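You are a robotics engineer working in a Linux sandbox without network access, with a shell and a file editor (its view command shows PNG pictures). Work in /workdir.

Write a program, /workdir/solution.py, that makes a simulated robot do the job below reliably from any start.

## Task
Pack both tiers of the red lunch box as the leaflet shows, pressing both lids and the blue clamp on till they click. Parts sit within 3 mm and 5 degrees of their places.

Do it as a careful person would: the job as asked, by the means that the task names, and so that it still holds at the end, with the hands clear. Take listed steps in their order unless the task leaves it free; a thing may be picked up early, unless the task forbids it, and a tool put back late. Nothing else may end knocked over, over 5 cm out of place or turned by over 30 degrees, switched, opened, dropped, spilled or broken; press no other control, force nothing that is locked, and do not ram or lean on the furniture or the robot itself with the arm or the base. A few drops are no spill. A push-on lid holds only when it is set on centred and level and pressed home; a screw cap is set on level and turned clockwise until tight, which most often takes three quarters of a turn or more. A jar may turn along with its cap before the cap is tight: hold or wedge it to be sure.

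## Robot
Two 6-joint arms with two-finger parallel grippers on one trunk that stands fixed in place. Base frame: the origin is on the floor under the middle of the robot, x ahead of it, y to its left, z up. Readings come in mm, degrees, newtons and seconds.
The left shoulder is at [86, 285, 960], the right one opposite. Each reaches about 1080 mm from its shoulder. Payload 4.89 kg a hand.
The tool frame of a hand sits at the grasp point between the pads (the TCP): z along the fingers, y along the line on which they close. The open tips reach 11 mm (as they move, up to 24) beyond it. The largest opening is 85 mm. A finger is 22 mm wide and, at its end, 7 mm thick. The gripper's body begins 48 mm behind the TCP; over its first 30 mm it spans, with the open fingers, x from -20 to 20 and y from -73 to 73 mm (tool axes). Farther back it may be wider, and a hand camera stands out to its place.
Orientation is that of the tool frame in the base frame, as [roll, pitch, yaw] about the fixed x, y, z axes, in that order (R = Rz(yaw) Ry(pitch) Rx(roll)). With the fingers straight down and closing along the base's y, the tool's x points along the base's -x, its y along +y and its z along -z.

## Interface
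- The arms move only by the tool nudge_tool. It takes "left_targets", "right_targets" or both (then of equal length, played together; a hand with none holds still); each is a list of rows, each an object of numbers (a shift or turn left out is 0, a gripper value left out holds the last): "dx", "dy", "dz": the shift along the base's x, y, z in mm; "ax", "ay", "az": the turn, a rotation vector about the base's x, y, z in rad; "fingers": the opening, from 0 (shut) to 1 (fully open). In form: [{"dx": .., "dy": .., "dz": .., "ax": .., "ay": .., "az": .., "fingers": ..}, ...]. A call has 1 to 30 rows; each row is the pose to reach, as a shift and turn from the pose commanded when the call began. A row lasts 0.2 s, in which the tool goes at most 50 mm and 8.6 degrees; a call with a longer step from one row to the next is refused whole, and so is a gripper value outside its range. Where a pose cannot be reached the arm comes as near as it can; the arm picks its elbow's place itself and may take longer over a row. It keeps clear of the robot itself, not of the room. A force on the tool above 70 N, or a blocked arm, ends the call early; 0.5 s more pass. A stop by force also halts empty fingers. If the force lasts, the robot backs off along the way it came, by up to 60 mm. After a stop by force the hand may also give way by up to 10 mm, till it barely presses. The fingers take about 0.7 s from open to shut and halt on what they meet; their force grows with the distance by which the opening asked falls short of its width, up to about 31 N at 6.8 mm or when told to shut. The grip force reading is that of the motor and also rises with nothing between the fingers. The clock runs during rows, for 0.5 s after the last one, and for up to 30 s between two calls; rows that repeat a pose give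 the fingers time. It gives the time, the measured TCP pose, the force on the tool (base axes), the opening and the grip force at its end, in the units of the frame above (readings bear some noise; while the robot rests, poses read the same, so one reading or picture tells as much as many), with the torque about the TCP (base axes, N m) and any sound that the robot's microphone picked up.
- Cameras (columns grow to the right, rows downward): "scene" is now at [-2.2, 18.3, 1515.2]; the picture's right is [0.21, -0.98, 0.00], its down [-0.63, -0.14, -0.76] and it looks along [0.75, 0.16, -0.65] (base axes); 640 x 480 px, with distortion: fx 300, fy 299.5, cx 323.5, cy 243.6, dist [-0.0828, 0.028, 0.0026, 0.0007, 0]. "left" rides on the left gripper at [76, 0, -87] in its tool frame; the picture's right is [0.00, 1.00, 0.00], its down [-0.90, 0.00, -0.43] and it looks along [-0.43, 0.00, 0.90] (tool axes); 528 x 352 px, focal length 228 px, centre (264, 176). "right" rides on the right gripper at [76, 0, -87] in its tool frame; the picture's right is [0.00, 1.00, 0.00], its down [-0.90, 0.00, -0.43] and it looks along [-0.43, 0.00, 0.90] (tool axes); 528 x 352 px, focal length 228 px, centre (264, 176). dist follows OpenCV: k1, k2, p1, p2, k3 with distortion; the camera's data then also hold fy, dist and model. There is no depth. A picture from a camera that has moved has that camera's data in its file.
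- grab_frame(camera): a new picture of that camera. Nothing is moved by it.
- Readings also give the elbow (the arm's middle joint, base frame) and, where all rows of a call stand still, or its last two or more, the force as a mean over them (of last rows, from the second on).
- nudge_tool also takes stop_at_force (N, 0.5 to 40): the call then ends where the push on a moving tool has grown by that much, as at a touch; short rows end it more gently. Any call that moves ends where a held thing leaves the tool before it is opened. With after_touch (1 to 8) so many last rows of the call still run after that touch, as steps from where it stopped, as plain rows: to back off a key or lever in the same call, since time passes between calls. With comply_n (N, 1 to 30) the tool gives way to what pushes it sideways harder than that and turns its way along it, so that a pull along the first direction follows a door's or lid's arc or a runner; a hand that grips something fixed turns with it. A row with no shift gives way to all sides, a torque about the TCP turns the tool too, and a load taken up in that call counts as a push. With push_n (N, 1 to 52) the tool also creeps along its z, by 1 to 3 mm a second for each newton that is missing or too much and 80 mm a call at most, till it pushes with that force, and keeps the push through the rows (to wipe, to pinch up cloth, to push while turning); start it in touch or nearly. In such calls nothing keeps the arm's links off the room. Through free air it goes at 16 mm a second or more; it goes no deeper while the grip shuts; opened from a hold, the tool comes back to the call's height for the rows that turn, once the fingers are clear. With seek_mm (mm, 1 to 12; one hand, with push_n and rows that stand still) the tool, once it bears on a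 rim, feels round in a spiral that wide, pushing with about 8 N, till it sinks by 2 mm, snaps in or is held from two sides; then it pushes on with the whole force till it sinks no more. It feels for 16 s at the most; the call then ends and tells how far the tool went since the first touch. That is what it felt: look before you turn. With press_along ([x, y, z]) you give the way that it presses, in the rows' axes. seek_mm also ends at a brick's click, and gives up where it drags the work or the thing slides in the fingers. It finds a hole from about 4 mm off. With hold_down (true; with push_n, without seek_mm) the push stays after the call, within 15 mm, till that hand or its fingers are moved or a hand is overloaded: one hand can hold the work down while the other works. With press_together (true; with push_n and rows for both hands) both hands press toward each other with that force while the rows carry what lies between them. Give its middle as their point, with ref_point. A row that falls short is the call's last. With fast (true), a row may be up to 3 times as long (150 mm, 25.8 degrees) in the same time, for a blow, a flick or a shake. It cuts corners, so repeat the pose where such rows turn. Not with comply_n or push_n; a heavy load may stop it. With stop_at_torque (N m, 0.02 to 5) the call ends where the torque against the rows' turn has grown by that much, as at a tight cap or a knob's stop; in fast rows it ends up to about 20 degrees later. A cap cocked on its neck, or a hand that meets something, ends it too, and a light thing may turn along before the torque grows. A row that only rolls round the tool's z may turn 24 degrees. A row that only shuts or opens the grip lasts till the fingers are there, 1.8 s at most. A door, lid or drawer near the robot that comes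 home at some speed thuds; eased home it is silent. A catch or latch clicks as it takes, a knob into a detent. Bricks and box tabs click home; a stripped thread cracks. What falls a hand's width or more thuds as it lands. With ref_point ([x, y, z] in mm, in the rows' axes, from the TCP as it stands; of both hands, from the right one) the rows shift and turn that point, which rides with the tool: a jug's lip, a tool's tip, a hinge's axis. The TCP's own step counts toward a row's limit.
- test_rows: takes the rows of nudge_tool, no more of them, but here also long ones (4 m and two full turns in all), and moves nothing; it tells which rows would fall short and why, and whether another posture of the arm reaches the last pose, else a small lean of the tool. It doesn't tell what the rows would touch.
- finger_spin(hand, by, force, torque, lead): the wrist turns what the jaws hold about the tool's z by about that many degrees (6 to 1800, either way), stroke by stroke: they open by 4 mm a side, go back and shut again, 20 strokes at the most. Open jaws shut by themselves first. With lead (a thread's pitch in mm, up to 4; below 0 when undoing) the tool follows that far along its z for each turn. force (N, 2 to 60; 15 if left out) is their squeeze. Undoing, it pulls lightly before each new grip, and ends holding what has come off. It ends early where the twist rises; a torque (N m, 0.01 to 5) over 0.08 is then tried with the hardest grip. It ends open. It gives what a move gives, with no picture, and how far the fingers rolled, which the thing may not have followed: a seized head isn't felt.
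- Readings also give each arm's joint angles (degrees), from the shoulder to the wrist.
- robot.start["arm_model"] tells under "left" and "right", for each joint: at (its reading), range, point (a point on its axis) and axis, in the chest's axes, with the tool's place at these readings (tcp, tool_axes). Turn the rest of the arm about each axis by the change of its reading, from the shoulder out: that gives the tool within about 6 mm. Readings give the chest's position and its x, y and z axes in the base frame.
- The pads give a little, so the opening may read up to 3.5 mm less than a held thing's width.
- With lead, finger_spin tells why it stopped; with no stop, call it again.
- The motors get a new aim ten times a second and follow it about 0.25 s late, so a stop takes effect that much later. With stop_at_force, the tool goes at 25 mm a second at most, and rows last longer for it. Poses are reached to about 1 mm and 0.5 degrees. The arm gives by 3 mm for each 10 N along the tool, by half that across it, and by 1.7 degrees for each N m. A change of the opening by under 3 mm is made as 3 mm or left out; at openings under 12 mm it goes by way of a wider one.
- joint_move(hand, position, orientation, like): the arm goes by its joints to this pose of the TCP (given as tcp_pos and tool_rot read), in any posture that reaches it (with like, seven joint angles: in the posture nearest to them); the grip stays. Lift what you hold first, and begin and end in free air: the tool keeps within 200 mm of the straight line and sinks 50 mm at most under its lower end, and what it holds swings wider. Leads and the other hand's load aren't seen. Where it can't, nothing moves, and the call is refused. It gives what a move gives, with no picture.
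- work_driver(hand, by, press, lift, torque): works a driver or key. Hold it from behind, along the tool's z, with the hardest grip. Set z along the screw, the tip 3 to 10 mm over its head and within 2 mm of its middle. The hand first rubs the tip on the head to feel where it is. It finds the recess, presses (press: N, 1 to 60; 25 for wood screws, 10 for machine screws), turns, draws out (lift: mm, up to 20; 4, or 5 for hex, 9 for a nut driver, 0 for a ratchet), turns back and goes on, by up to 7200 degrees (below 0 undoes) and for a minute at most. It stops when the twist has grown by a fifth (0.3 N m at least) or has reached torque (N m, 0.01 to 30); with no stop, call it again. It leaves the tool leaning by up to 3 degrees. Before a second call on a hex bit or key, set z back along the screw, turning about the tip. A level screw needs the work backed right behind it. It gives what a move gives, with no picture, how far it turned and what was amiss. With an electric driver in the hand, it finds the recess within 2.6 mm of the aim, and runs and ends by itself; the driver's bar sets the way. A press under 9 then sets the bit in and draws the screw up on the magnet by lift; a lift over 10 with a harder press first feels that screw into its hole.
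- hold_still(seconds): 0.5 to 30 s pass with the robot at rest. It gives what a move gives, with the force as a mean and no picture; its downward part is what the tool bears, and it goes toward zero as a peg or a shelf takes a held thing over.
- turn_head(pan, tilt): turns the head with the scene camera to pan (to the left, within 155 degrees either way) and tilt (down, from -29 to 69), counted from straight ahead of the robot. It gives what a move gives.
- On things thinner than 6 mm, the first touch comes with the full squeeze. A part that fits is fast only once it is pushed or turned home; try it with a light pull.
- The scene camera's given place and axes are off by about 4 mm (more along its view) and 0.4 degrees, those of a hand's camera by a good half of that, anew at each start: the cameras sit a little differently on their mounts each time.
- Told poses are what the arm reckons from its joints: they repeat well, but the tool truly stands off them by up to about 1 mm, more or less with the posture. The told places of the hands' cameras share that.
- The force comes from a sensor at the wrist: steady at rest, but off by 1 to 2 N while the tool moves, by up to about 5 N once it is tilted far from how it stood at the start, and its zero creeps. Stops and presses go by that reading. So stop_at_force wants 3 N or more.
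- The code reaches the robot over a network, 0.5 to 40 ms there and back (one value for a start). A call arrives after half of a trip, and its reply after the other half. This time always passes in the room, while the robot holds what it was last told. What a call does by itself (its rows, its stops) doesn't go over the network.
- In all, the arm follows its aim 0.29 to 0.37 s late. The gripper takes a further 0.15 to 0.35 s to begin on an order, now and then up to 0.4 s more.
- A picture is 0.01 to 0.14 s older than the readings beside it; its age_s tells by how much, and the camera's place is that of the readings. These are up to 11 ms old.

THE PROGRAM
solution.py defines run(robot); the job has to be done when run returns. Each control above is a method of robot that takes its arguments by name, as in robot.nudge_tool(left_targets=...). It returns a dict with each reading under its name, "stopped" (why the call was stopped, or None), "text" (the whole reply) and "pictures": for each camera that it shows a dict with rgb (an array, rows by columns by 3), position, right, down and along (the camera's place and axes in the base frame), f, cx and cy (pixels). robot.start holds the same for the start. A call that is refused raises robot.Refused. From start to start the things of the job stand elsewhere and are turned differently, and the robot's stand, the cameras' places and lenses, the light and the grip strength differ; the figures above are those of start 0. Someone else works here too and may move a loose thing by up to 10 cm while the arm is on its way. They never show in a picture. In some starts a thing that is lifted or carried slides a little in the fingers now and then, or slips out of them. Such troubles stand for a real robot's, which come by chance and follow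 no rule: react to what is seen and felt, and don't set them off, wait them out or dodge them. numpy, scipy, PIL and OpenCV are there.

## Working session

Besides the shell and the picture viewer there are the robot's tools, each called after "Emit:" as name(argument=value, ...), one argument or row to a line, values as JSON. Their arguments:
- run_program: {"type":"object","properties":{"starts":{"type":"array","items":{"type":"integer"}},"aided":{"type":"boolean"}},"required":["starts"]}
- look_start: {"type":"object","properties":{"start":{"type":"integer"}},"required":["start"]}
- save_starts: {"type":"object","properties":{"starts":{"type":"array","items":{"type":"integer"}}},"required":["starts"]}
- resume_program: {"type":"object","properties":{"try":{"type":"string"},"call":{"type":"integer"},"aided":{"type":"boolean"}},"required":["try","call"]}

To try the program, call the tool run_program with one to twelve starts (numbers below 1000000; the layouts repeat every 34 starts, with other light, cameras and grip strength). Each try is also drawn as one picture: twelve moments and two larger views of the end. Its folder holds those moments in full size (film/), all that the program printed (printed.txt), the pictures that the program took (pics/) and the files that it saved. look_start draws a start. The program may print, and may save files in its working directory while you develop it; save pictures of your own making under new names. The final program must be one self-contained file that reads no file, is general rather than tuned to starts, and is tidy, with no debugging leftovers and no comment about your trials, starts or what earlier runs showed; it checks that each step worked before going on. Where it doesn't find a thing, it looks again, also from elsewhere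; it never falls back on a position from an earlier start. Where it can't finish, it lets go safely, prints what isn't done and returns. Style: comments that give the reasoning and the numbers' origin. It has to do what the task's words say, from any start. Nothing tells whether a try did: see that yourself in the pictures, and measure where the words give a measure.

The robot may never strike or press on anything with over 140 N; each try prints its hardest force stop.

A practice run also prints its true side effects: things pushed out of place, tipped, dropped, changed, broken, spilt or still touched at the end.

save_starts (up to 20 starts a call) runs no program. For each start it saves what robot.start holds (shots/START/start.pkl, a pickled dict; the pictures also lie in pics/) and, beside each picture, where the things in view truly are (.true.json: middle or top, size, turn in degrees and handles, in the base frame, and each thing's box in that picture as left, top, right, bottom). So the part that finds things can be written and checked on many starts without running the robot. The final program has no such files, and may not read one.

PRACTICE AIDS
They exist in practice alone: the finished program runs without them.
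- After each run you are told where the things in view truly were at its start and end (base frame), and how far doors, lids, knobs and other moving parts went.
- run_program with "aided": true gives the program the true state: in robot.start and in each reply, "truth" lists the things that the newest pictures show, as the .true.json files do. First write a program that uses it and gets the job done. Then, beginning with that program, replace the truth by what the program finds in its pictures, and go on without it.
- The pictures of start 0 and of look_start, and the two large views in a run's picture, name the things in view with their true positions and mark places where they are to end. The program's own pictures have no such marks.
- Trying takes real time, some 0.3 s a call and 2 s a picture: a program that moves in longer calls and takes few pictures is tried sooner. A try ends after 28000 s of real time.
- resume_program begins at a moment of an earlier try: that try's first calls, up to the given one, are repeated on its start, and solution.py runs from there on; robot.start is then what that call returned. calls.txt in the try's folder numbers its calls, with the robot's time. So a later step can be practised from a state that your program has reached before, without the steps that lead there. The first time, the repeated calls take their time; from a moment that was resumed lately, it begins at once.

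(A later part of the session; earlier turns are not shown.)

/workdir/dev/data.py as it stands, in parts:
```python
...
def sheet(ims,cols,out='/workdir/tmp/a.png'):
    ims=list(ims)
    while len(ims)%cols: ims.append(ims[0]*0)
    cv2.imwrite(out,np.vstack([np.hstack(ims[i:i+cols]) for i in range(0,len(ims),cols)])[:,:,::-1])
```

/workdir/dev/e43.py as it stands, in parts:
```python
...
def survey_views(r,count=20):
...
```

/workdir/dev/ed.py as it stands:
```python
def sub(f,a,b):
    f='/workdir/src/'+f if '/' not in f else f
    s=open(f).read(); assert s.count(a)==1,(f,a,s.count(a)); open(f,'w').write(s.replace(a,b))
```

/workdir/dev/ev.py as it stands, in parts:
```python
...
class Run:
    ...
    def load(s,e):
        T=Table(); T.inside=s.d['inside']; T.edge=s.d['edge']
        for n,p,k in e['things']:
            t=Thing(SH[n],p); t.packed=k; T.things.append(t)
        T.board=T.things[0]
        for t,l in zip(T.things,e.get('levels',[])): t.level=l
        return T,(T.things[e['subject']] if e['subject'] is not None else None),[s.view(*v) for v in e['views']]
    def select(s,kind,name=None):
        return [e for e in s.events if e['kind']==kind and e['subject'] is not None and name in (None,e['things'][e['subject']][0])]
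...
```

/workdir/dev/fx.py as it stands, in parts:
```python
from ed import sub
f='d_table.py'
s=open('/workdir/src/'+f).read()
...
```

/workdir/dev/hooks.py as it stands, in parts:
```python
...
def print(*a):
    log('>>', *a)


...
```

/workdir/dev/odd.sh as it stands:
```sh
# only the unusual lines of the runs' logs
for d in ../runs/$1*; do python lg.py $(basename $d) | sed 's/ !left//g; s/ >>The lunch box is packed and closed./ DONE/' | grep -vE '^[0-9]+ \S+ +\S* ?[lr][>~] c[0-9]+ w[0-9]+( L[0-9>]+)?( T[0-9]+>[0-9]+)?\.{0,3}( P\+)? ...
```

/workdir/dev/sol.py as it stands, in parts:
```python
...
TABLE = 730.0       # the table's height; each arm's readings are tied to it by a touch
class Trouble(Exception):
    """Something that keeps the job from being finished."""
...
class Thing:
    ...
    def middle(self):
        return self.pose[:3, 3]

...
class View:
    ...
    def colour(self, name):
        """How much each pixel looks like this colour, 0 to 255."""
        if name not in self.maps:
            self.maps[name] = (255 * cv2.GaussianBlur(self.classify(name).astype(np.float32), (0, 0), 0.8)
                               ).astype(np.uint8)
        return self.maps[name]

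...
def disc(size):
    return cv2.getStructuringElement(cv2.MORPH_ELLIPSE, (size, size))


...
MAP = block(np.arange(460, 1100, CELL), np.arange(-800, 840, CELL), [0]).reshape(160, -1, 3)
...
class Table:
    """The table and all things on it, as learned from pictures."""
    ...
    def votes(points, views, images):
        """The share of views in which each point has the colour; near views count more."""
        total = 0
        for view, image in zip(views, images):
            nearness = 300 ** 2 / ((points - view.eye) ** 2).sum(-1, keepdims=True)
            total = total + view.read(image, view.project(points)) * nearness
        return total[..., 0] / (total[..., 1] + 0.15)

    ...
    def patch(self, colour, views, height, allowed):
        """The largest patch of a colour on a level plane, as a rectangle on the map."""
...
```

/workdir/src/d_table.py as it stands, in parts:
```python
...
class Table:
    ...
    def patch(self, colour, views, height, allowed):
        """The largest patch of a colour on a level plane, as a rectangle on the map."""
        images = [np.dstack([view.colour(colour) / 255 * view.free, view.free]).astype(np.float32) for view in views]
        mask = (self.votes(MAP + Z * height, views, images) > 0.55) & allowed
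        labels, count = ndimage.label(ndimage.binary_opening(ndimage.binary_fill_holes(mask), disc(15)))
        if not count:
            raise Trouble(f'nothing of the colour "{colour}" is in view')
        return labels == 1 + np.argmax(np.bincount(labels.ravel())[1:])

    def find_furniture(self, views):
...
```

Emit:
run_program(
  starts=[121,105,122,128,129,130,131,132,133,134,135],
  aided=true,
)

```text
start 121: the program ran to its end; ended at 1950 s after 1019 calls; force stops 0; side effects: none; picture: runs/040_start121/film.png
truly, at the start (base frame, mm): lunch box middle [779.0, -7.0, 753.0], turned -93.0 degrees; box divider middle [610.0, 55.0, 747.0], turned 161.0 degrees; side dish tier middle [798.0, 195.0, 753.0], turned 10.0 degrees; rice roll middle [749.0, -252.0, 757.0], turned -159.0 degrees; rice roll middle [624.0, -328.0, 757.0], turned 21.0 degrees; rice roll middle [889.0, -369.0, 757.0], turned -78.0 degrees; sesame toast finger middle [643.0, -492.0, 740.0], turned 179.0 degrees; sesame toast finger middle [779.0, -488.0, 740.0], turned -52.0 degrees; salad cup middle [970.0, -297.0, 743.0], turned 83.0 degrees; stew cup middle [671.0, -423.0, 755.0], turned -23.0 degrees; omelette slice middle [757.0, -313.0, 754.0], turned 175.0 degrees; omelette slice middle [921.0, -28.0, 742.0], turned -54.0 degrees; small sausage middle [967.0, -123.0, 739.0], turned -70.0 degrees; small sausage middle [912.0, 45.0, 739.0], turned 160.0 degrees; cherry tomato middle [886.0, -425.0, 753.0], turned 14.0 degrees; cherry tomato middle [589.0, -223.0, 741.0], turned 104.0 degrees
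truly, at the end (base frame, mm): lunch box middle [779.0, -8.0, 753.0], turned -93.0 degrees; side dish tier middle [779.0, -8.0, 808.0], turned -94.0 degrees; sealing lid middle [779.0, -8.0, 781.0], turned -94.0 degrees; lunch box lid middle [779.0, -8.0, 836.0], turned -94.0 degrees; lid clamp middle [779.0, -8.0, 803.0], turned 86.0 degrees
[1018] >> The lunch box is packed and closed.

start 105: the program ran to its end; ended at 1908 s after 1018 calls; force stops 0; side effects: none; picture: runs/040_start105/film.png
truly, at the start (base frame, mm): lunch box middle [815.0, -17.0, 753.0], turned -90.0 degrees; box divider middle [705.0, 67.0, 747.0], turned 172.0 degrees; side dish tier middle [690.0, 208.0, 753.0], turned 3.0 degrees; rice roll middle [965.0, -326.0, 745.0], turned -10.0 degrees; rice roll middle [650.0, -510.0, 745.0], turned 69.0 degrees; rice roll middle [865.0, -178.0, 757.0], turned 164.0 degrees; sesame toast finger middle [622.0, -398.0, 752.0], turned -177.0 degrees; sesame toast finger middle [587.0, -130.0, 740.0], turned -20.0 degrees; salad cup middle [596.0, -28.0, 743.0], turned -144.0 degrees; stew cup middle [846.0, -297.0, 755.0], turned 38.0 degrees; omelette slice middle [657.0, -68.0, 742.0], turned 83.0 degrees; omelette slice middle [960.0, -208.0, 742.0], turned -18.0 degrees; small sausage middle [890.0, -407.0, 751.0], turned -1.0 degrees; small sausage middle [756.0, -299.0, 751.0], turned -29.0 degrees; cherry tomato middle [730.0, -489.0, 741.0], turned -133.0 degrees; cherry tomato middle [810.0, -184.0, 753.0], turned 150.0 degrees
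truly, at the end (base frame, mm): lunch box middle [797.0, -17.0, 753.0], turned -89.0 degrees; side dish tier middle [797.0, -17.0, 808.0], turned -89.0 degrees; sealing lid middle [797.0, -17.0, 781.0], turned 91.0 degrees; lunch box lid middle [797.0, -17.0, 836.0], turned 91.0 degrees; lid clamp middle [797.0, -17.0, 803.0], turned 91.0 degrees
[1017] >> The lunch box is packed and closed.

start 122: the program ran to its end; ended at 2372 s after 1269 calls; force stops 0; side effects: none; picture: runs/040_start122/film.png
truly, at the start (base frame, mm): lunch box middle [770.0, 140.0, 753.0], turned -95.0 degrees; box divider middle [667.0, 197.0, 747.0], turned -2.0 degrees; side dish tier middle [795.0, 345.0, 753.0], turned 2.0 degrees; rice roll middle [958.0, -130.0, 745.0], turned -178.0 degrees; rice roll middle [645.0, -278.0, 757.0], turned -30.0 degrees; rice roll middle [748.0, -315.0, 752.0], turned -178.0 degrees; sesame toast finger middle [946.0, -200.0, 747.0], turned -123.0 degrees; sesame toast finger middle [887.0, -261.0, 752.0], turned -77.0 degrees; salad cup middle [960.0, -18.0, 743.0], turned -139.0 degrees; stew cup middle [891.0, -131.0, 755.0], turned -138.0 degrees; omelette slice middle [941.0, 139.0, 742.0], turned 53.0 degrees; omelette slice middle [865.0, 128.0, 742.0], turned 87.0 degrees; small sausage middle [601.0, 120.0, 739.0], turned 175.0 degrees; small sausage middle [716.0, -153.0, 751.0], turned 112.0 degrees; cherry tomato middle [749.0, -236.0, 753.0], turned -168.0 degrees; cherry tomato middle [765.0, 16.0, 753.0], turned -66.0 degrees
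truly, at the end (base frame, mm): lunch box middle [773.0, 139.0, 753.0], turned -94.0 degrees; side dish tier middle [773.0, 139.0, 808.0], turned -94.0 degrees; sealing lid middle [773.0, 139.0, 781.0], turned 86.0 degrees; lunch box lid middle [773.0, 139.0, 836.0], turned 86.0 degrees; lid clamp middle [773.0, 139.0, 803.0], turned -94.0 degrees
[1268] >> The lunch box is packed and closed.

start 128: the program ran to its end; ended at 2789 s after 1505 calls; force stops 0; side effects: none; picture: runs/040_start128/film.png
truly, at the start (base frame, mm): lunch box middle [821.0, 55.0, 753.0], turned 168.0 degrees; box divider middle [659.0, 271.0, 747.0], turned -15.0 degrees; side dish tier middle [808.0, 238.0, 753.0], turned -17.0 degrees; rice roll middle [602.0, 51.0, 745.0], turned -138.0 degrees; rice roll middle [772.0, -180.0, 757.0], turned 77.0 degrees; rice roll middle [633.0, -209.0, 757.0], turned -88.0 degrees; sesame toast finger middle [862.0, -342.0, 752.0], turned -159.0 degrees; sesame toast finger middle [774.0, -110.0, 752.0], turned 146.0 degrees; salad cup middle [959.0, 193.0, 743.0], turned -123.0 degrees; stew cup middle [875.0, -172.0, 755.0], turned -33.0 degrees; omelette slice middle [945.0, 66.0, 742.0], turned -74.0 degrees; omelette slice middle [668.0, 175.0, 742.0], turned -134.0 degrees; small sausage middle [786.0, -262.0, 751.0], turned -71.0 degrees; small sausage middle [599.0, -71.0, 739.0], turned -61.0 degrees; cherry tomato middle [695.0, 2.0, 741.0], turned 70.0 degrees; cherry tomato middle [986.0, -102.0, 741.0], turned -168.0 degrees
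truly, at the end (base frame, mm): lunch box middle [804.0, 61.0, 753.0], turned 169.0 degrees; side dish tier middle [804.0, 61.0, 808.0], turned -11.0 degrees; sealing lid middle [804.0, 61.0, 781.0], turned -11.0 degrees; lunch box lid middle [804.0, 61.0, 836.0], turned -11.0 degrees; lid clamp middle [804.0, 61.0, 803.0], turned 169.0 degrees
[1504] >> The lunch box is packed and closed.

start 129: the program ran to its end; ended at 1770 s after 933 calls; force stops 0; side effects: none; picture: runs/040_start129/film.png
truly, at the start (base frame, mm): lunch box middle [777.0, 190.0, 753.0], turned -90.0 degrees; box divider middle [656.0, 224.0, 747.0], turned 178.0 degrees; side dish tier middle [779.0, 407.0, 753.0], turned 143.0 degrees; rice roll middle [907.0, -185.0, 757.0], turned 116.0 degrees; rice roll middle [754.0, -103.0, 757.0], turned -41.0 degrees; rice roll middle [887.0, 31.0, 757.0], turned 160.0 degrees; sesame toast finger middle [861.0, -42.0, 752.0], turned -103.0 degrees; sesame toast finger middle [915.0, -256.0, 749.0], turned -15.0 degrees; salad cup middle [901.0, 178.0, 743.0], turned 168.0 degrees; stew cup middle [945.0, -61.0, 743.0], turned -122.0 degrees; omelette slice middle [655.0, 18.0, 754.0], turned 24.0 degrees; omelette slice middle [738.0, -38.0, 754.0], turned -79.0 degrees; small sausage middle [681.0, -188.0, 751.0], turned 89.0 degrees; small sausage middle [594.0, -240.0, 739.0], turned 105.0 degrees; cherry tomato middle [593.0, -113.0, 741.0], turned 170.0 degrees; cherry tomato middle [594.0, 133.0, 741.0], turned -49.0 degrees
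truly, at the end (base frame, mm): lunch box middle [776.0, 190.0, 753.0], turned -90.0 degrees; side dish tier middle [776.0, 190.0, 808.0], turned -90.0 degrees; sealing lid middle [776.0, 190.0, 781.0], turned 90.0 degrees; lunch box lid middle [776.0, 190.0, 836.0], turned 90.0 degrees; lid clamp middle [776.0, 190.0, 803.0], turned 90.0 degrees
[932] >> The lunch box is packed and closed.

start 130: the program ran to its end; ended at 2292 s after 1227 calls; force stops 0; side effects: none; picture: runs/040_start130/film.png
truly, at the start (base frame, mm): lunch box middle [877.0, 95.0, 753.0], turned 52.0 degrees; box divider middle [708.0, 102.0, 747.0], turned 119.0 degrees; side dish tier middle [815.0, 330.0, 753.0], turned 172.0 degrees; rice roll middle [894.0, -53.0, 757.0], turned 98.0 degrees; rice roll middle [698.0, -105.0, 757.0], turned 84.0 degrees; rice roll middle [953.0, -113.0, 745.0], turned -102.0 degrees; sesame toast finger middle [772.0, -113.0, 752.0], turned 107.0 degrees; sesame toast finger middle [852.0, -395.0, 740.0], turned 81.0 degrees; salad cup middle [605.0, 66.0, 743.0], turned -1.0 degrees; stew cup middle [678.0, -342.0, 755.0], turned -63.0 degrees; omelette slice middle [719.0, -39.0, 754.0], turned -174.0 degrees; omelette slice middle [834.0, -319.0, 754.0], turned -16.0 degrees; small sausage middle [602.0, -49.0, 739.0], turned 95.0 degrees; small sausage middle [783.0, -214.0, 751.0], turned -112.0 degrees; cherry tomato middle [903.0, -222.0, 753.0], turned -111.0 degrees; cherry tomato middle [755.0, -389.0, 741.0], turned 72.0 degrees
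truly, at the end (base frame, mm): lunch box middle [848.0, 114.0, 753.0], turned 66.0 degrees; side dish tier middle [848.0, 114.0, 808.0], turned -114.0 degrees; sealing lid middle [848.0, 114.0, 781.0], turned 66.0 degrees; lunch box lid middle [848.0, 114.0, 836.0], turned 67.0 degrees; lid clamp middle [848.0, 114.0, 803.0], turned 67.0 degrees
[1226] >> The lunch box is packed and closed.

start 131: the program ran to its end; ended at 2173 s after 1157 calls; force stops 0; side effects: none; picture: runs/040_start131/film.png
truly, at the start (base frame, mm): lunch box middle [846.0, 108.0, 753.0], turned 73.0 degrees; box divider middle [668.0, 66.0, 747.0], turned -87.0 degrees; side dish tier middle [829.0, 314.0, 753.0], turned 4.0 degrees; rice roll middle [591.0, -219.0, 746.0], turned 155.0 degrees; rice roll middle [665.0, -382.0, 745.0], turned -56.0 degrees; rice roll middle [697.0, -131.0, 757.0], turned 99.0 degrees; sesame toast finger middle [767.0, -247.0, 752.0], turned -94.0 degrees; sesame toast finger middle [654.0, -1.0, 740.0], turned 127.0 degrees; salad cup middle [668.0, -215.0, 755.0], turned -45.0 degrees; stew cup middle [727.0, -40.0, 755.0], turned -98.0 degrees; omelette slice middle [598.0, -305.0, 748.0], turned 12.0 degrees; omelette slice middle [710.0, 180.0, 742.0], turned -82.0 degrees; small sausage middle [962.0, 63.0, 739.0], turned 81.0 degrees; small sausage middle [603.0, -78.0, 745.0], turned -151.0 degrees; cherry tomato middle [958.0, -161.0, 741.0], turned 63.0 degrees; cherry tomato middle [910.0, -317.0, 753.0], turned 169.0 degrees
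truly, at the end (base frame, mm): lunch box middle [846.0, 108.0, 753.0], turned 73.0 degrees; side dish tier middle [846.0, 109.0, 808.0], turned -107.0 degrees; sealing lid middle [846.0, 108.0, 781.0], turned -107.0 degrees; lunch box lid middle [846.0, 109.0, 836.0], turned -107.0 degrees; lid clamp middle [846.0, 108.0, 803.0], turned -107.0 degrees
[1156] >> The lunch box is packed and closed.

start 132: the program ran to its end; ended at 2006 s after 1035 calls; force stops 0; side effects: none; picture: runs/040_start132/film.png
truly, at the start (base frame, mm): lunch box middle [807.0, 185.0, 753.0], turned 90.0 degrees; box divider middle [634.0, 178.0, 747.0], turned 154.0 degrees; side dish tier middle [826.0, 381.0, 753.0], turned 11.0 degrees; rice roll middle [622.0, 43.0, 757.0], turned -49.0 degrees; rice roll middle [937.0, -153.0, 752.0], turned 86.0 degrees; rice roll middle [681.0, -31.0, 757.0], turned 128.0 degrees; sesame toast finger middle [706.0, -160.0, 752.0], turned 106.0 degrees; sesame toast finger middle [869.0, 4.0, 752.0], turned 94.0 degrees; salad cup middle [952.0, -38.0, 743.0], turned 23.0 degrees; stew cup middle [820.0, -302.0, 743.0], turned 58.0 degrees; omelette slice middle [968.0, 270.0, 742.0], turned -82.0 degrees; omelette slice middle [779.0, -169.0, 754.0], turned 16.0 degrees; small sausage middle [704.0, 76.0, 747.0], turned -69.0 degrees; small sausage middle [932.0, 92.0, 739.0], turned 164.0 degrees; cherry tomato middle [815.0, 21.0, 753.0], turned 167.0 degrees; cherry tomato middle [595.0, -91.0, 741.0], turned 141.0 degrees
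truly, at the end (base frame, mm): lunch box middle [809.0, 186.0, 753.0], turned 90.0 degrees; side dish tier middle [809.0, 187.0, 808.0], turned 91.0 degrees; sealing lid middle [809.0, 186.0, 781.0], turned -89.0 degrees; lunch box lid middle [809.0, 187.0, 836.0], turned -89.0 degrees; lid clamp middle [809.0, 186.0, 803.0], turned -89.0 degrees
[1034] >> The lunch box is packed and closed.

start 133: the program ran to its end; ended at 80 s after 44 calls; force stops 0; side effects: none; picture: runs/040_start133/film.png
truly, at the start (base frame, mm): lunch box middle [847.0, 116.0, 753.0], turned 96.0 degrees; box divider middle [744.0, 129.0, 747.0], turned 19.0 degrees; side dish tier middle [679.0, 304.0, 753.0], turned -4.0 degrees; rice roll middle [648.0, 35.0, 745.0], turned -31.0 degrees; rice roll middle [738.0, -205.0, 757.0], turned 60.0 degrees; rice roll middle [592.0, -363.0, 745.0], turned -9.0 degrees; sesame toast finger middle [889.0, -241.0, 752.0], turned -107.0 degrees; sesame toast finger middle [697.0, -41.0, 752.0], turned 67.0 degrees; salad cup middle [814.0, -127.0, 755.0], turned -59.0 degrees; stew cup middle [954.0, -139.0, 743.0], turned -58.0 degrees; omelette slice middle [873.0, -166.0, 754.0], turned -88.0 degrees; omelette slice middle [810.0, -315.0, 754.0], turned -19.0 degrees; small sausage middle [888.0, -370.0, 742.0], turned 58.0 degrees; small sausage middle [819.0, -220.0, 751.0], turned -95.0 degrees; cherry tomato middle [915.0, -42.0, 753.0], turned -152.0 degrees; cherry tomato middle [717.0, -383.0, 741.0], turned 23.0 degrees
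truly, at the end (base frame, mm): lunch box middle [847.0, 116.0, 753.0], turned 96.0 degrees; box divider middle [744.0, 129.0, 747.0], turned 19.0 degrees; side dish tier middle [679.0, 304.0, 753.0], turned -4.0 degrees; rice roll middle [648.0, 35.0, 745.0], turned -31.0 degrees; rice roll middle [738.0, -205.0, 757.0], turned 60.0 degrees; rice roll middle [592.0, -363.0, 745.0], turned -9.0 degrees; sesame toast finger middle [889.0, -241.0, 752.0], turned -107.0 degrees; sesame toast finger middle [697.0, -41.0, 752.0], turned 67.0 degrees; salad cup middle [814.0, -127.0, 755.0], turned -59.0 degrees; stew cup middle [954.0, -139.0, 743.0], turned -58.0 degrees; omelette slice middle [873.0, -166.0, 754.0], turned -88.0 degrees; omelette slice middle [810.0, -315.0, 754.0], turned -19.0 degrees; small sausage middle [888.0, -370.0, 742.0], turned 58.0 degrees; small sausage middle [819.0, -220.0, 751.0], turned -95.0 degrees; cherry tomato middle [915.0, -42.0, 753.0], turned -152.0 degrees; cherry tomato middle [717.0, -383.0, 741.0], turned 23.0 degrees
[43] >> Stopping: nothing of the colour "wood" is in view. Not done: divider, rice roll, rice roll, rice roll, toast finger, toast finger, white lid, upper tier, salad cup, stew cup, omelette slice, o

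start 134: the program ran to its end; ended at 778 s after 376 calls; force stops 0; side effects: none; picture: runs/040_start134/film.png
truly, at the start (base frame, mm): lunch box middle [793.0, 7.0, 753.0], turned -90.0 degrees; box divider middle [650.0, 154.0, 747.0], turned 89.0 degrees; side dish tier middle [816.0, 187.0, 753.0], turned 6.0 degrees; rice roll middle [644.0, 73.0, 745.0], turned -120.0 degrees; rice roll middle [876.0, -115.0, 745.0], turned -90.0 degrees; rice roll middle [873.0, -345.0, 757.0], turned 137.0 degrees; sesame toast finger middle [952.0, -326.0, 740.0], turned -84.0 degrees; sesame toast finger middle [755.0, -366.0, 752.0], turned 98.0 degrees; salad cup middle [669.0, -89.0, 743.0], turned -51.0 degrees; stew cup middle [909.0, 3.0, 743.0], turned -41.0 degrees; omelette slice middle [583.0, -311.0, 742.0], turned 82.0 degrees; omelette slice middle [633.0, -246.0, 754.0], turned -105.0 degrees; small sausage middle [593.0, -83.0, 739.0], turned 38.0 degrees; small sausage middle [674.0, -363.0, 751.0], turned -130.0 degrees; cherry tomato middle [815.0, -335.0, 753.0], turned 24.0 degrees; cherry tomato middle [888.0, -204.0, 753.0], turned 76.0 degrees
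truly, at the end (base frame, mm): lunch box middle [792.0, 7.0, 753.0], turned -90.0 degrees; box divider middle [792.0, -18.0, 751.0], turned 90.0 degrees; side dish tier middle [816.0, 187.0, 753.0], turned 6.0 degrees; rice roll middle [793.0, 71.0, 749.0], turned -90.0 degrees; rice roll middle [793.0, 35.0, 749.0], turned -90.0 degrees; rice roll middle [873.0, -345.0, 757.0], turned 137.0 degrees; sesame toast finger middle [952.0, -326.0, 740.0], turned -84.0 degrees; sesame toast finger middle [755.0, -366.0, 752.0], turned 98.0 degrees; salad cup middle [669.0, -89.0, 743.0], turned -51.0 degrees; stew cup middle [909.0, 3.0, 743.0], turned -41.0 degrees; omelette slice middle [583.0, -311.0, 742.0], turned 82.0 degrees; omelette slice middle [633.0, -246.0, 754.0], turned -105.0 degrees; small sausage middle [593.0, -83.0, 739.0], turned 38.0 degrees; small sausage middle [674.0, -363.0, 751.0], turned -130.0 degrees; cherry tomato middle [815.0, -335.0, 753.0], turned 24.0 degrees; cherry tomato middle [888.0, -204.0, 753.0], turned 76.0 degrees
[375] >> Stopping: the rice roll is not to be found. Not done: rice roll, toast finger, toast finger, white lid, upper tier, salad cup, stew cup, omelette slice, omelette slice, sausage, sausage, broc

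start 135: the program ran to its end; ended at 2359 s after 1215 calls; force stops 0; side effects: none; picture: runs/040_start135/film.png
truly, at the start (base frame, mm): lunch box middle [809.0, 110.0, 753.0], turned 92.0 degrees; box divider middle [687.0, 95.0, 747.0], turned 78.0 degrees; side dish tier middle [835.0, 287.0, 753.0], turned 4.0 degrees; rice roll middle [798.0, -304.0, 757.0], turned -172.0 degrees; rice roll middle [869.0, -313.0, 757.0], turned -87.0 degrees; rice roll middle [914.0, -222.0, 757.0], turned 43.0 degrees; sesame toast finger middle [649.0, -309.0, 741.0], turned 179.0 degrees; sesame toast finger middle [722.0, -333.0, 752.0], turned 29.0 degrees; salad cup middle [965.0, -360.0, 751.0], turned 86.0 degrees; stew cup middle [825.0, -403.0, 743.0], turned 43.0 degrees; omelette slice middle [922.0, 194.0, 742.0], turned 148.0 degrees; omelette slice middle [805.0, -198.0, 754.0], turned 142.0 degrees; small sausage middle [665.0, -385.0, 739.0], turned 107.0 degrees; small sausage middle [648.0, -21.0, 739.0], turned 114.0 degrees; cherry tomato middle [785.0, -12.0, 742.0], turned 161.0 degrees; cherry tomato middle [1018.0, -194.0, 741.0], turned 139.0 degrees
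truly, at the end (base frame, mm): lunch box middle [828.0, 87.0, 753.0], turned 79.0 degrees; side dish tier middle [828.0, 87.0, 808.0], turned -101.0 degrees; sealing lid middle [828.0, 87.0, 781.0], turned -101.0 degrees; lunch box lid middle [828.0, 87.0, 836.0], turned 79.0 degrees; lid clamp middle [828.0, 87.0, 803.0], turned -101.0 degrees
[1214] >> The lunch box is packed and closed.
```

```bash
cd /workdir/dev; bash odd.sh 040 | cut -c1-170 | head -70; python lg.py 040_start134 195 380 | cut -c1-170 | head -30; python - <<'E'
from data import *
fs=sorted(glob.glob('/workdir/runs/040_start133/pics/*.png')); print(len(fs))
ims=[cv2.resize(cv2.imread(f)[:,:,::-1],(396,264)) for f in fs if 'scene' not in f]
sheet([ims[k] for k in (2,4,5,12,13,14,16,19,20)],3)
E
```

```text
== 040_start105
260 toast l> OFF toas[ 2. -0.3 0. ]t0.3 (2.3,-0.,t0)
309 toast l> C OFF toas[ 0.1 2. -0. ]t0.8 (0.3,2.,t0)
532 stew  r> >>The stew cup is not where it was; looking for it.
989 clamp l> L10>10 P+ DONE
END 1907.5 
== 040_start121
228 toast r> OFF toas[-1.5 -0.6 -0. ]t0.2 (-1.7,0.1,t0)
265 toast l> C OFF toas[-0.7 2.5 -0. ]t0.0 (-0.8,2.1,t0)
649 sausa r> L10>10 OFF saus[-0.1 -2.7 0. ]t0.1 (0.,-3.2,t0)
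991 clamp l> L10>10 P+ DONE
END 1950.0 
== 040_start122
211 rice  r> L10>10 >>the right arm was stopped in row 3 (right hand): the held thing left the to
379 toast l> OFF toas[ 2. 0.1 -0. ]t0.9 (1.7,0.1,t0)
678 omele l> L10>10 OFF omel[ 1.5 0.4 -1.9]t90.0 (0.2,-0.4,t0)
748 omele l> L10>10 OFF omel[ 1.4 -0.2 -1.9]t90.0 (0.2,-0.4,t0)
812 omele l> L10>10 OFF omel[ 1.8 0.8 -2. ]t90.0 (0.1,0.6,t0)
876 omele l> L10>10 ok (0.1,0.6,t0) OFF omel[ 2.2 0.7 -0.6]t1.5 (1.5,0.8,t0) OFF omel[ 2.3 0.3 -0. ]t0.4 (1.5,0.8,t0)
1240 clamp l> P+ DONE
END 2372.0 
== 040_start128
94 divid l> P+ OFF divi[ 0.1 -5.2 0. ]t0.0 (0.5,1.,t0)
126 divid l>........ >>the divider does not go in.
549 white l>........ >>the white lid does not go in.
674 white l> >>the white lid does not sit in the hand as it should. >>the left arm was stopped in row 6 (left hand): the held thing left the tool >>The white lid is not w
755 white l> >>the white lid does not sit in the hand as it should.
782 white l> L10>10 P- >>the white lid does not go in.
1226 brocc r> ok (-110.7,-0.8,t0) >>The tomato is not where it was; looking for it.
1476 clamp l> L20>20 P+ DONE
END 2788.9 
== 040_start129
615 sausa l> ok (-0.,-0.8,t108)
906 clamp l> L10>10 P+ DONE
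END 1770.1 
== 040_start130
418 toast l> OFF toas[-2.3 -0.1 -0. ]t0.3 (-2.3,1.1,t0)
457 toast l> C OFF toas[1.6 0.6 2.8]t9.0 (0.8,1.4,t0)
623 stew  r> L10>10 >>the right arm was stopped in row 17 (right hand): the held thing left the t >>The stew cup is not where it was; looking for it.
1198 clamp l> P+ DONE
END 2292.0 
== 040_start131
184 rice  l> L16>10 T26>0 ok (-0.6,0.1,t0) >>The rice roll is not where it was; looking for it.
728 sausa l> ok (0.7,-1.2,t108)
1129 clamp l> P+ DONE
END 2172.5 
== 040_start132
106 rice  l> ok (1.,-1.,t0) >>The rice roll is not where it was; looking for it.
484 salad r> L20>20 OFF sala[-1.6 0.6 -0. ]t0.0 (-0.8,1.,t0)
735 sausa l> ok (0.,2.2,t0)
856 tomat l> ok (-0.8,2.,t0)
892 tomat l> ok (-0.2,2.,t0)
976 clamp l~ L20>20 close w50.0 False 46.4/42.7  >>the fingers missed the clamp.
1007 clamp l> P+ DONE
END 2006.0 
== 040_start133
 >>Stopping: nothing of the colour "wood" is in view. Not done: divider, rice 
END 79.7 
== 040_start134
146 rice  l> ok (1.,1.,t0) >>The rice roll is not where it was; looking for it.
204 rice  r> L3>0 T3>0 ok (1.8,1.,t0) >>The rice roll is not where it was; looking for it. >>The rice roll is not where it was; looking for it. >>The rice roll is not whe
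END 777.8 
== 040_start135
69 divid l> >>the lunch box is not where it was.
444 toast l> ok (-2.1,-0.2,t0)
754 sausa l> OFF saus[ 1. -1.3 0. ]t0.6 (0.7,-1.3,t0)
988 tomat l> ok (0.5,-0.2,t40)
1187 clamp l> P+ DONE
END 2358.8 
== 040_start134
[197] locate rice roll r160 True at [ 876.2 -114.8 746.1] s0.86 moved 14.2 err [0.2 0.2 1.1] yaw -0.7 tilt 3/4 ses 0.88
[204] locate rice roll r15 True at [ 876.1 -115.2 746.1] s0.80 moved 0.4 err [ 0.1 -0.2 1.1] yaw -0.7 tilt 3/4 ses 1.79
[204] MOVE rice roll right -> place c2.0 g1.4 w52 lean 3>0 tilt 3>0
[215] close w52.0 True 48.8/1.4 48.8/1.3
[225] follow lunch box s0.71 moved [ 0.7 -0.4 0. ] 0.21 err [ 1. 0.3 -0. ] yaw -0.3 tilt 0/0
[227] let go at bottom 4.3 F [-0.3 -0.1 1.4] opening 48.8>62.0
[238] follow lunch box s0.71 moved [-0.4 -0.5 0. ] -0.24 err [ 0.6 -0.2 -0. ] yaw -0.5 tilt 0/0
[238] locate rice roll r120 False at [782.6 115.3 772.5] s0.30 moved 0.0 err [-10.4 44.3 23.5] yaw 4.1 tilt 42/0 ses -0.01
[238] locate broccoli r120 False at [643.3 78. 742.1] s0.30 moved 0.0 (no truth) 
[238] locate rice roll r15 True at [793.2 35.1 749.4] s0.71 moved 0.9 err [0.2 0.1 0.4] yaw -0.6 tilt 0/0 ses 1.81
[238] check rice roll ok [1.5 0.3 0. ] turn 0.1 TRUE [ 1.8 1. -0. ] tilt 0
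[250] locate broccoli r120 False at [643.3 78. 742.1] s0.30 moved 0.0 (no truth) 
[250] locate rice roll r15 True at [781.9 115.3 770.8] s0.35 moved 1.8 err [-11.1 44.3 21.8] yaw 5.7 tilt 110/0 ses 0.12
[250] >> The rice roll is not where it was; looking for it.
[256] locate rice roll r160 True at [782.2 116.4 746.6] s0.38 moved 24.2 err [-10.8 45.4 -2.4] yaw -0.2 tilt 104/0 ses 0.33
[265] locate broccoli r120 False at [643.3 78. 742.1] s0.30 moved 0.0 (no truth) 
[265] locate rice roll r15 True at [782.1 117.6 752.3] s0.33 moved 5.8 err [-10.9 46.6 3.3] yaw -0.1 tilt 97/0 ses 0.33
[265] >> The rice roll is not where it was; looking for it.
[272] locate rice roll r160 True at [782.4 116.8 748.5] s0.35 moved 3.8 err [-10.6 45.8 -0.5] yaw -0.6 tilt 79/0 ses 0.65
[282] locate broccoli r120 False at [643.3 78. 742.1] s0.30 moved 0.0 (no truth) 
[282] locate rice roll r15 True at [778.9 116.6 749.9] s0.30 moved 3.7 err [-14.1 45.6 0.9] yaw 0.6 tilt 82/0 ses 0.38
[282] >> The rice roll is not where it was; looking for it.
[324] locate toast finger r120 True at [641.6 637.7 759.5] s0.40 moved 13.0 err [-113.4 1003.7 7.5] yaw 31.4 tilt 43/0 ses 0.33
[324] locate broccoli r120 False at [643.3 78. 742.1] s0.30 moved 0.0 (no truth) 
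[324] locate rice roll r10000.0 True at [1052.1 54.4 746.7] s0.36 moved 280.2 err [259.1 -16.6 -2.3] yaw 11.4 tilt 105/0 ses 0.25
[333] locate rice roll r15 False at [1052.1 54.4 746.7] s0.36 moved 0.0 err [259.1 -16.6 -2.3] yaw 11.4 tilt 105/0 ses 0.14
[333] >> The rice roll is not where it was; looking for it.
[375] locate toast finger r120 True at [638.4 646.3 759.5] s0.40 moved 9.3 err [-116.6 1012.3 7.5] yaw 22.6 tilt 44/0 ses 0.33
[375] locate broccoli r120 False at [643.3 78. 742.1] s0.30 moved 0.0 (no truth) 
23
```

View /workdir/tmp/a.png

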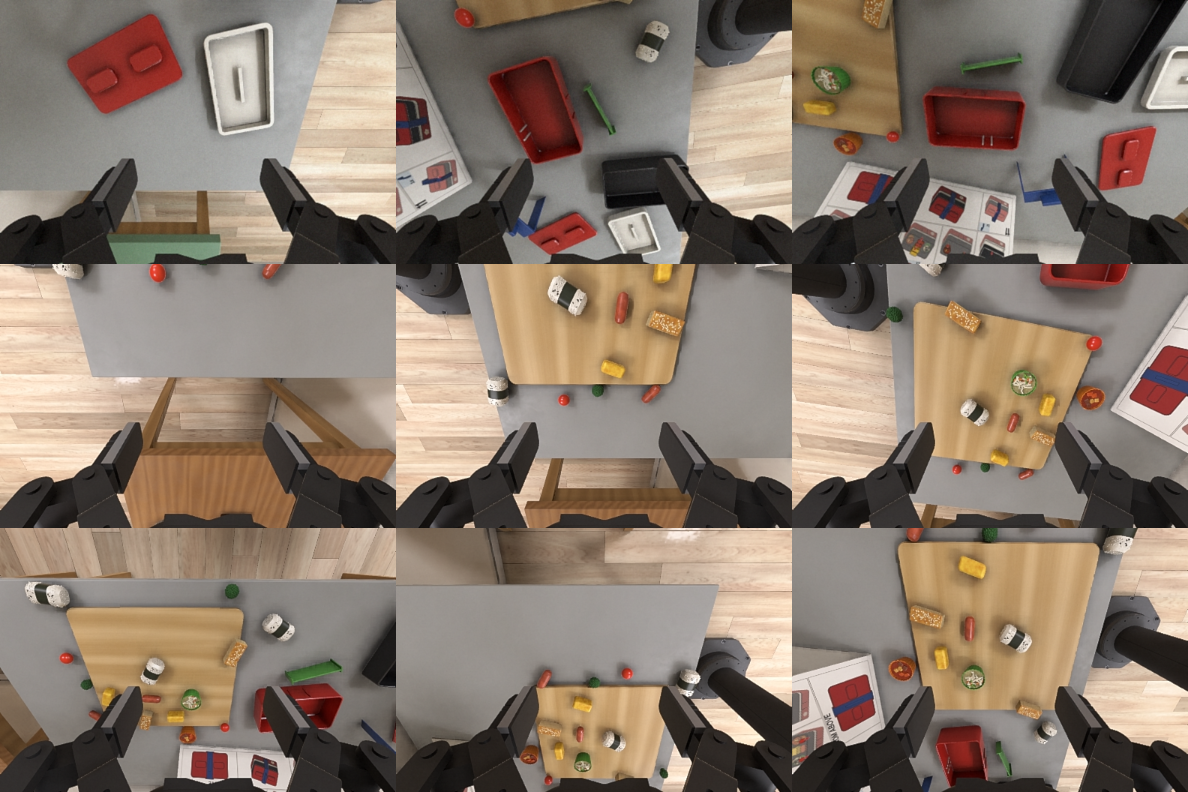

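```bash
cd /workdir/dev; cat e43.py; ls ../runs/040_start133 ../runs/040_start133/pics | head -20; sed -n 1,148p hooks.py | grep -n "take_stock" -A16 | head -50; sed -n 1,100p ../src/c_vision.py
```

```text
"""stock-taking benchmark from the saved survey pictures"""
from ev import *
import json
def survey_views(r,count=20):
    vs=[]; cams={}
    for k,c in r.cams.items():
        cams[k]=copy.copy(c); cams[k].error=np.zeros(7)
    for n in sorted(r.files)[:count]:
        f=r.files[n]; side='left' if 'left' in f else 'right'; j=json.load(open(f[:-4]+'.json'))
        tool=pose(j['position'],np.array([j[k] for k in ('right','down','along')],float).T)@inverse(cams[side].mount)
        v=View(cv2.imread(f)[:,:,::-1].copy(),cams[side],tool,85.3); v.number=n; vs.append(v)
    return vs
if __name__=='__main__':
    r=Run(sys.argv[1]); vs=survey_views(r); T=Table(); t0=time.time()
    S=Table.search
    def search(self,like,views,others,count=1,radius=1e4,fallen=False):
        res=S(self,like,views,others,count,radius,fallen)
        if like.shape.name in sys.argv[2:]:
            images=[self.evidence(v,like.shape,others) for v in views]
            print(like.shape.name,fallen,self.candidates(like,views,images,radius)[:6,:2].tolist(),[(t.middle.round(),round(t.score,2)) for t in res])
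        return res
    Table.search=search
    print(T.take_stock(vs),time.time()-t0)
    print([(t['name'],t['centre'],t['tilt']) for t in r.events[0]['truth']])
../runs/040_start133:
calls.txt
events.pkl
film
film.png
log.txt
pics
printed.txt
solution.py

../runs/040_start133/pics:
000_left.json
000_left.png
000_right.json
000_right.png
000_scene.json
000_scene.png
005_left.json
005_left.png
008_left.json
79:@_wrap(Job, 'take_stock')
80-def _(f, job):
81-    _S['job'] = job; f(job)
82-    log('stock', ' '.join(f'{t.shape.name[:3]}{t.score:.2f}' for t in job.table.things), 'bias', [round(a.bias, 2) for a in job.arms], [a.camera.error for a in job.arms])
83-
84-
85-@_wrap(Table, 'locate')
86-def _(f, table, thing, views, radius):
87-    _event('locate', thing, views, radius=radius); before = thing.pose
88-    r = f(table, thing, views, radius)
89-    s = ''
90-    if thing.shape in (ROLL, TOAST):
91-        s = f'ses {strewn(thing.shape, np.array(twins(thing.shape, thing.pose)), views, table.without(thing)).max():.2f}'
92-    log(f'  locate {thing.shape.name} r{radius} {r} at {thing.middle} s{thing.score:.2f} moved {length(thing.middle - before[:3, 3]):.1f}', _err(thing), s)
93-    return r
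94-
95-


# -------------------------------------------------------------------- vision

class Camera:
    """What is learned about one hand camera during the job."""

    # How far the told mount may be off: turn (degrees), shift (mm), zoom (%).
    DOUBT = np.array([0.3, 0.3, 0.3, 2.5, 2.5, 4, 0.3])

    def __init__(self, picture, tool):
        axes = np.array([picture[key] for key in ('right', 'down', 'along')], float).T
        self.mount = inverse(tool) @ pose(picture['position'], axes)
        self.size = np.array(picture['rgb'].shape[1::-1])
        self.focal, self.centre = picture['f'], np.array([picture['cx'], picture['cy']]) - 0.5
        self.error = np.zeros(7)
        self.balance = np.ones(3, np.float32)


class View:
    """One picture, with the fingers masked out.  The camera's place is worked out from
    the tool's, so that what it measures shares the small errors of its own arm."""

    def __init__(self, rgb, camera, tool, opening):
        self.rgb, self.camera, self.tool = rgb, camera, tool
        self.size, self.centre = camera.size, camera.centre
        self.maps = {}
        self.update()
        self.free = self.finger_mask(opening)

    def update(self):
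        """Takes over the camera's present calibration."""
        told, error = self.tool @ self.camera.mount, self.camera.error
        self.axes = turn(error[:3]) @ told[:3, :3].T
        self.eye = moved(told, error[3:6])
        self.focal = self.camera.focal * (1 + error[6] / 100)

    def project(self, points):
        local = (points - self.eye) @ self.axes.T
        return local[..., :2] / np.maximum(local[..., 2:], 1) * self.focal + self.centre

    def paint(self, canvas, points, value):
        if ((points - self.eye) @ self.axes[2]).max() > 1:
            pixels = np.clip(self.project(points), -3e4, 3e4).round().astype(np.int32)
            cv2.fillConvexPoly(canvas, cv2.convexHull(pixels), value)

    def finger_mask(self, opening):
        fingers = np.zeros(self.size[::-1], np.uint8)
        for x0, x1, y0, y1, z0, z1 in hand_blocks(opening)[:7]:
            for side in (-1, 1):
                self.paint(fingers, moved(self.tool, block((x0, x1), (side * y0, side * y1), (z0, z1))), 1)
        # The border also covers the mount's error of a few mm.
        free = 1 - cv2.dilate(fingers, np.ones((11, 11)))
        free[:2] = free[-2:] = free[:, :2] = free[:, -2:] = 0
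        return free

    def ignoring(self, thing):
        """A copy in which a part in the hand is masked out too."""
        cover, other = np.zeros_like(self.free), copy.copy(self)
        for points in thing.shape.outline:
            self.paint(cover, moved(thing.pose, points), 1)
        other.free = self.free * (1 - cv2.dilate(cover, disc(15)))
        self.level = other.level        # a white part must not pass for the table
        return other

    def read(self, image, pixels):
        """The image's values at these pixels, 0 outside it."""
        flat = pixels.reshape(-1, 2).astype(np.float32)
        padded = np.vstack([flat, np.zeros((-len(flat) % 512 or 512, 2), np.float32)])
        values = cv2.remap(image, padded.reshape(-1, 512, 2), None, cv2.INTER_LINEAR)
        return values.reshape(len(padded), -1)[:len(flat)].reshape(pixels.shape[:-1] + image.shape[2:])

    def greys(self):
        """Places and colours of the roughly neutral pixels where the table may be."""
        pixels = self.project(block(np.arange(580, 1000, 5), np.arange(-560, 680, 5), [TABLE]))
        pixels = pixels[self.read(self.free, pixels) > 0]
        colours = self.read(self.rgb, pixels).astype(float)
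        grey = (np.ptp(colours, axis=1) < 0.22 * colours.max(1)) & (colours.mean(1) > 60)
        return pixels[grey], colours[grey]

    def level(self):
        """The table's brightness, as a smooth function over the picture: the exposure
        changes from picture to picture, and the lamps light the table unevenly."""
        def terms(pixels):
            u, v = np.moveaxis((pixels - self.centre) / self.centre, -1, 0)
            return np.stack([np.ones_like(u), u, v, u * u, u * v, v * v], -1)

        pixels, colours = self.greys()
        usual = 125.0
        known, brightness = terms(pixels), np.log(colours.mean(1) / usual)
        model = np.r_[np.median(np.r_[brightness, np.zeros(40)]), np.zeros(5)]
        for scale in (0.2, 0.1, 0.1, 0.07):
            weighted = known.T / (1 + ((brightness - known @ model) / scale) ** 2) ** 2
            model = np.linalg.solve(weighted @ known + 12 * np.eye(6), weighted @ brightness)
        everywhere = terms(np.indices(self.size).T) @ model
        return usual * np.exp(np.clip(everywhere, -0.45, 0.4)).astype(np.float32)[..., None]

    def balanced(self):
        return self.rgb / (self.camera.balance * self.level)
```

```bash
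cd /workdir/dev; cat > e49.py <<'E'
from e43 import *
import scipy.ndimage as ndi
ims=[]
for name in sys.argv[1:]:
    r=Run(name); vs=survey_views(r); T=Table()
    def vote(colour,h):
        images=[np.dstack([v.colour(colour)/255*v.free,v.free]).astype(np.float32) for v in vs]; return T.votes(MAP+Z*h,vs,images)
    a=vote('table',TABLE); w=vote('wood',TABLE+12); p=T.patch('table',vs,TABLE,True)
    im=np.dstack([w,a,p*1.0]); ims.append(cv2.resize((255*np.clip(im,0,1)).astype(np.uint8),None,fx=1.5,fy=1.5))
sheet(ims,2)
E
python e49.py 040_start133 040_start134 040_start131 040_start135 040_start128 040_start130
```

```text
(no output)
```

View /workdir/tmp/a.png

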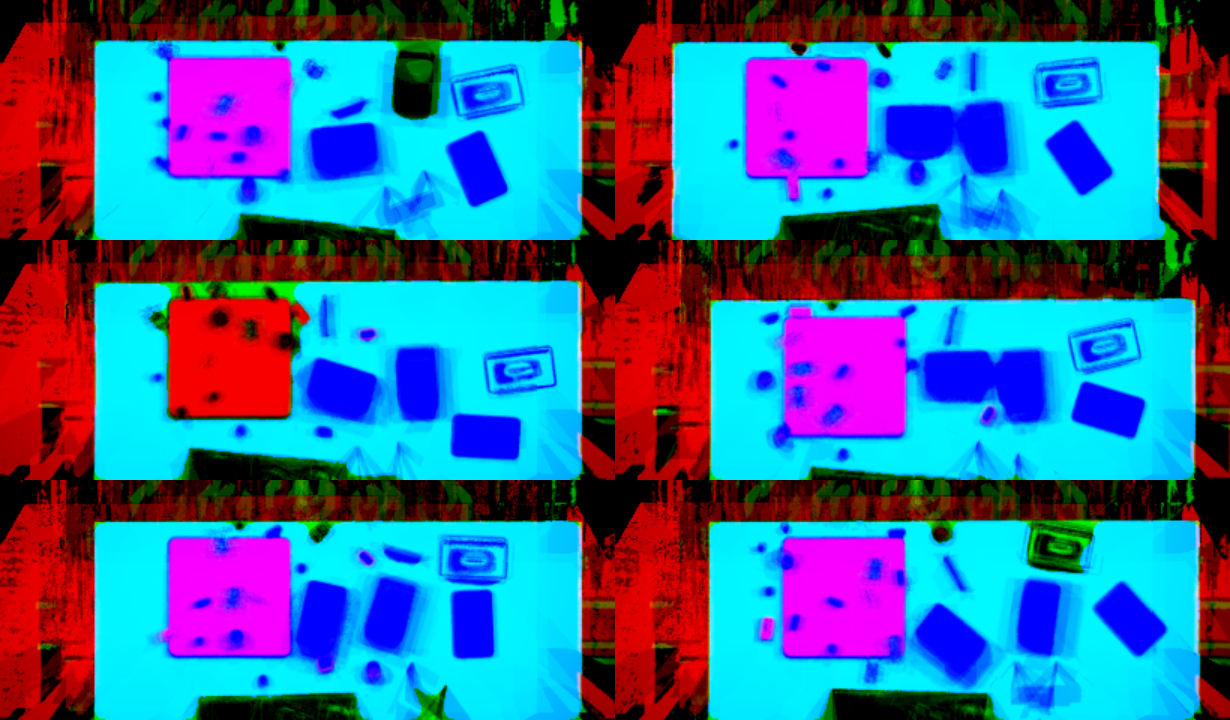

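```bash
cd /workdir/dev; cat > p.py <<'E'
from ed import sub
sub('d_table.py', '''        """The largest patch of a colour on a level plane, as a rectangle on the map."""''',
 '''        """A map of the patches of a colour on a level plane that are wider than a hand."""''')
sub('d_table.py', '''        labels, count = ndimage.label(ndimage.binary_opening(ndimage.binary_fill_holes(mask), disc(15)))
        if not count:
            raise Trouble(f'nothing of the colour "{colour}" is in view')
        return labels == 1 + np.argmax(np.bincount(labels.ravel())[1:])
''', '''        mask = ndimage.binary_opening(ndimage.binary_fill_holes(mask), disc(25))
        if not mask.any():
            raise Trouble(f'nothing of the colour "{colour}" is in view')
        return mask
''')
E
python p.py; head -3 ../runs/040_start134/log.txt | cut -c1-330; python e43.py 040_start134 "rice roll" "toast finger" broccoli | cut -c1-420; python e43.py 040_start133 | cut -c1-100;  python lg.py 040_start134 60 197 | cut -c1-150 | grep locate; python - <<'E'
from ev import *
r=Run('040_start134'); T,t,vs=r.load(r.select('locate')[0])
for o in T.things[7:]: print(o.shape.name,o.middle.round(),round(o.tilt))
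E
```

```text
[0] cwd /workdir/runs/040_start134
[90]   stop 10.9 above; F [ 0.3 -0.5 -0.9] T [-30.1 -50.1 -19.7]
[97]   stop 9.6 above; F [ 0.  -0.  -0.9] T [ 20.  20. -20.]
toast finger True [[964.0, -324.0], [752.0, -368.0], [864.0, -200.0]] [(array([ 954., -326.,  740.]), np.float64(0.77)), (array([ 756., -366.,  752.]), np.float64(0.63))]
rice roll True [[868.0, -116.0], [652.0, 68.0], [864.0, -356.0], [780.0, 120.0], [1064.0, 56.0], [1072.0, 220.0]] [(array([ 875., -345.,  757.]), np.float64(0.8)), (array([ 877., -115.,  747.]), np.float64(0.7)), (array([644.,  73., 745.]), np.float64(0.69))]
broccoli True [[836.0, -484.0], [964.0, -236.0]] [(array([ 838., -483.,  742.]), np.float64(0.81)), (array([ 966., -234.,  742.]), np.float64(0.71))]
[] 18.07651662826538
[('lunch box', [793.0, 7.0, 753.0], 0), ('box divider', [650.0, 154.0, 747.0], 0), ('side dish tier', [816.0, 187.0, 753.0], 0), ('rice roll', [644.0, 73.0, 745.0], 0), ('rice roll', [876.0, -115.0, 745.0], 4), ('rice roll', [873.0, -345.0, 757.0], 0), ('sesame toast finger', [952.0, -326.0, 740.0], 0), ('sesame toast finger', [755.0, -366.0, 752.0], 0), ('salad cup', [669.0, -89.0, 743.0], 0), ('stew cup', [909.0, 3
[] 20.622777462005615
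[104] locate lunch box r15 True at [792.3 7.3 753. ] s0.81 moved 0.5 err [-0.7 0.3 -0. ] yaw -0.6 tilt 0/0 
[109] locate divider r15 True at [649.6 153.7 747.1] s0.84 moved 0.7 err [-0.4 -0.3 0.1] yaw -0.5 tilt 0/0 
[137] locate divider r15 True at [792.3 -18.2 751.1] s0.73 moved 0.1 err [ 0.3 -0.2 0.1] yaw -0.3 tilt 0/0 
[146] locate rice roll r15 True at [643.8 72.8 745.4] s0.79 moved 0.6 err [-0.2 -0.2 0.4] yaw 0.7 tilt 0/0 ses 1.84
[181] locate broccoli r120 False at [643.3 78. 742.1] s0.30 moved 0.0 (no truth) 
[181] locate rice roll r15 True at [792.9 71.4 749.4] s0.64 moved 1.4 err [-0.1 0.4 0.4] yaw -0.1 tilt 0/0 ses 2.07
[191] locate rice roll r15 False at [ 869.2 -110. 757.5] s0.43 moved 0.0 err [-6.8 5. 12.5] yaw -13.6 tilt 5/4 ses 0.05
[197] locate rice roll r160 True at [ 876.2 -114.8 746.1] s0.86 moved 14.2 err [0.2 0.2 1.1] yaw -0.7 tilt 3/4 ses 0.88
divider [650. 154. 747.] 0
salad cup [666. -90. 745.] 19
stew cup [910.   3. 743.] 0
toast finger [742. 649. 748.] 62
toast finger [647. 649. 759.] 40
rice roll [644.  73. 745.] 0
rice roll [ 869. -110.  757.] 5
rice roll [783. 115. 772.] 42
tomato [ 889. -204.  753.] 0
tomato [843. -41. 753.] 0
broccoli [ 965. -234.  743.] 58
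broccoli [643.  78. 742.] 0Traceback (most recent call last):
  File "/workdir/dev/e43.py", line 24, in <module>
    print([(t['name'],t['centre'],t['tilt']) for t in r.events[0]['truth']])
                                                      ~~~~~~~~^^^
IndexError: list index out of range
```

```bash
cd /workdir/dev; python - <<'E'
from e43 import *
for n in ('040_start133','040_start134'):
    r=Run(n); ins=r.d['inside']; p=MAP[ins>0]; print(n,p.min(0),p.max(0),len(r.files),[c.balance for c in r.cams.values()])
    vs=survey_views(r); print([v.number for v in vs], vs[0].tool[:3,3], vs[0].eye)
    T=Table()
    for dz in (0,):
        images=[np.dstack([v.colour('table')/255*v.free,v.free]).astype(np.float32) for v in vs]; a=T.votes(MAP+Z*TABLE,vs,images)
        for th in (0.45,0.5,0.53,0.55,0.57,0.6,0.65,0.7):
          for d in (15,25):
            l,c=ndimage.label(ndimage.binary_opening(ndimage.binary_fill_holes(a>th),disc(d))); print(th,d,np.bincount(l.ravel())[1:],end=' | ')
    print()
E
cat ../runs/040_start133/printed.txt | head -3 | cut -c1-200
```

```text
040_start133 [ 568. -116.    0.] [1096.  748.    0.] 20 [array([1.02, 1.01, 0.97], dtype=float32), array([1.03, 1.  , 0.97], dtype=float32)]
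[4, 6, 8, 10, 12, 14, 16, 18, 20, 22, 25, 27, 29, 31, 33, 35, 37, 39, 41, 43] [779.93 513.95 961.82] [ 779.7  438.9 1049.2]
0.45 15 [41859] | 0.45 25 [41714] | 0.5 15 [40260] | 0.5 25 [40077] | 0.53 15 [40217] | 0.53 25 [40019] | 0.55 15 [40168] | 0.55 25 [39964] | 0.57 15 [ 8064 23914] | 0.57 25 [ 7922 23490] | 0.6 15 [ 8012 23867] | 0.6 25 [ 7866 23444] | 0.65 15 [ 7874 23669] | 0.65 25 [ 7731 23267] | 0.7 15 [ 7819 21576] | 0.7 25 [ 7698 20261] | 
040_start134 [ 568. -308.    0.] [1096.  664.    0.] 130 [array([1.05, 1.01, 0.94], dtype=float32), array([1.05, 1.01, 0.94], dtype=float32)]
[4, 6, 8, 10, 12, 14, 16, 18, 20, 22, 25, 27, 29, 31, 33, 35, 37, 39, 41, 43] [780.09 515.23 962.22] [ 779.8  439.8 1049.9]
0.45 15 [40575] | 0.45 25 [40338] | 0.5 15 [40523] | 0.5 25 [40302] | 0.53 15 [40495] | 0.53 25 [40278] | 0.55 15 [40472] | 0.55 25 [40244] | 0.57 15 [40449] | 0.57 25 [40228] | 0.6 15 [18902  7442  1814] | 0.6 25 [18554  7293   669] | 0.65 15 [ 7359 16250   815  1762   319] | 0.65 25 [ 7208 15994   642] | 0.7 15 [ 7209 16175   735  1706   261] | 0.7 25 [ 7073 15924   576] | 
[43] >> Stopping: nothing of the colour "wood" is in view. Not done: divider, rice roll, rice roll, rice roll, toast finger, toast finger, white lid, upper tier, salad cup, stew cup, omelette slice, o
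```

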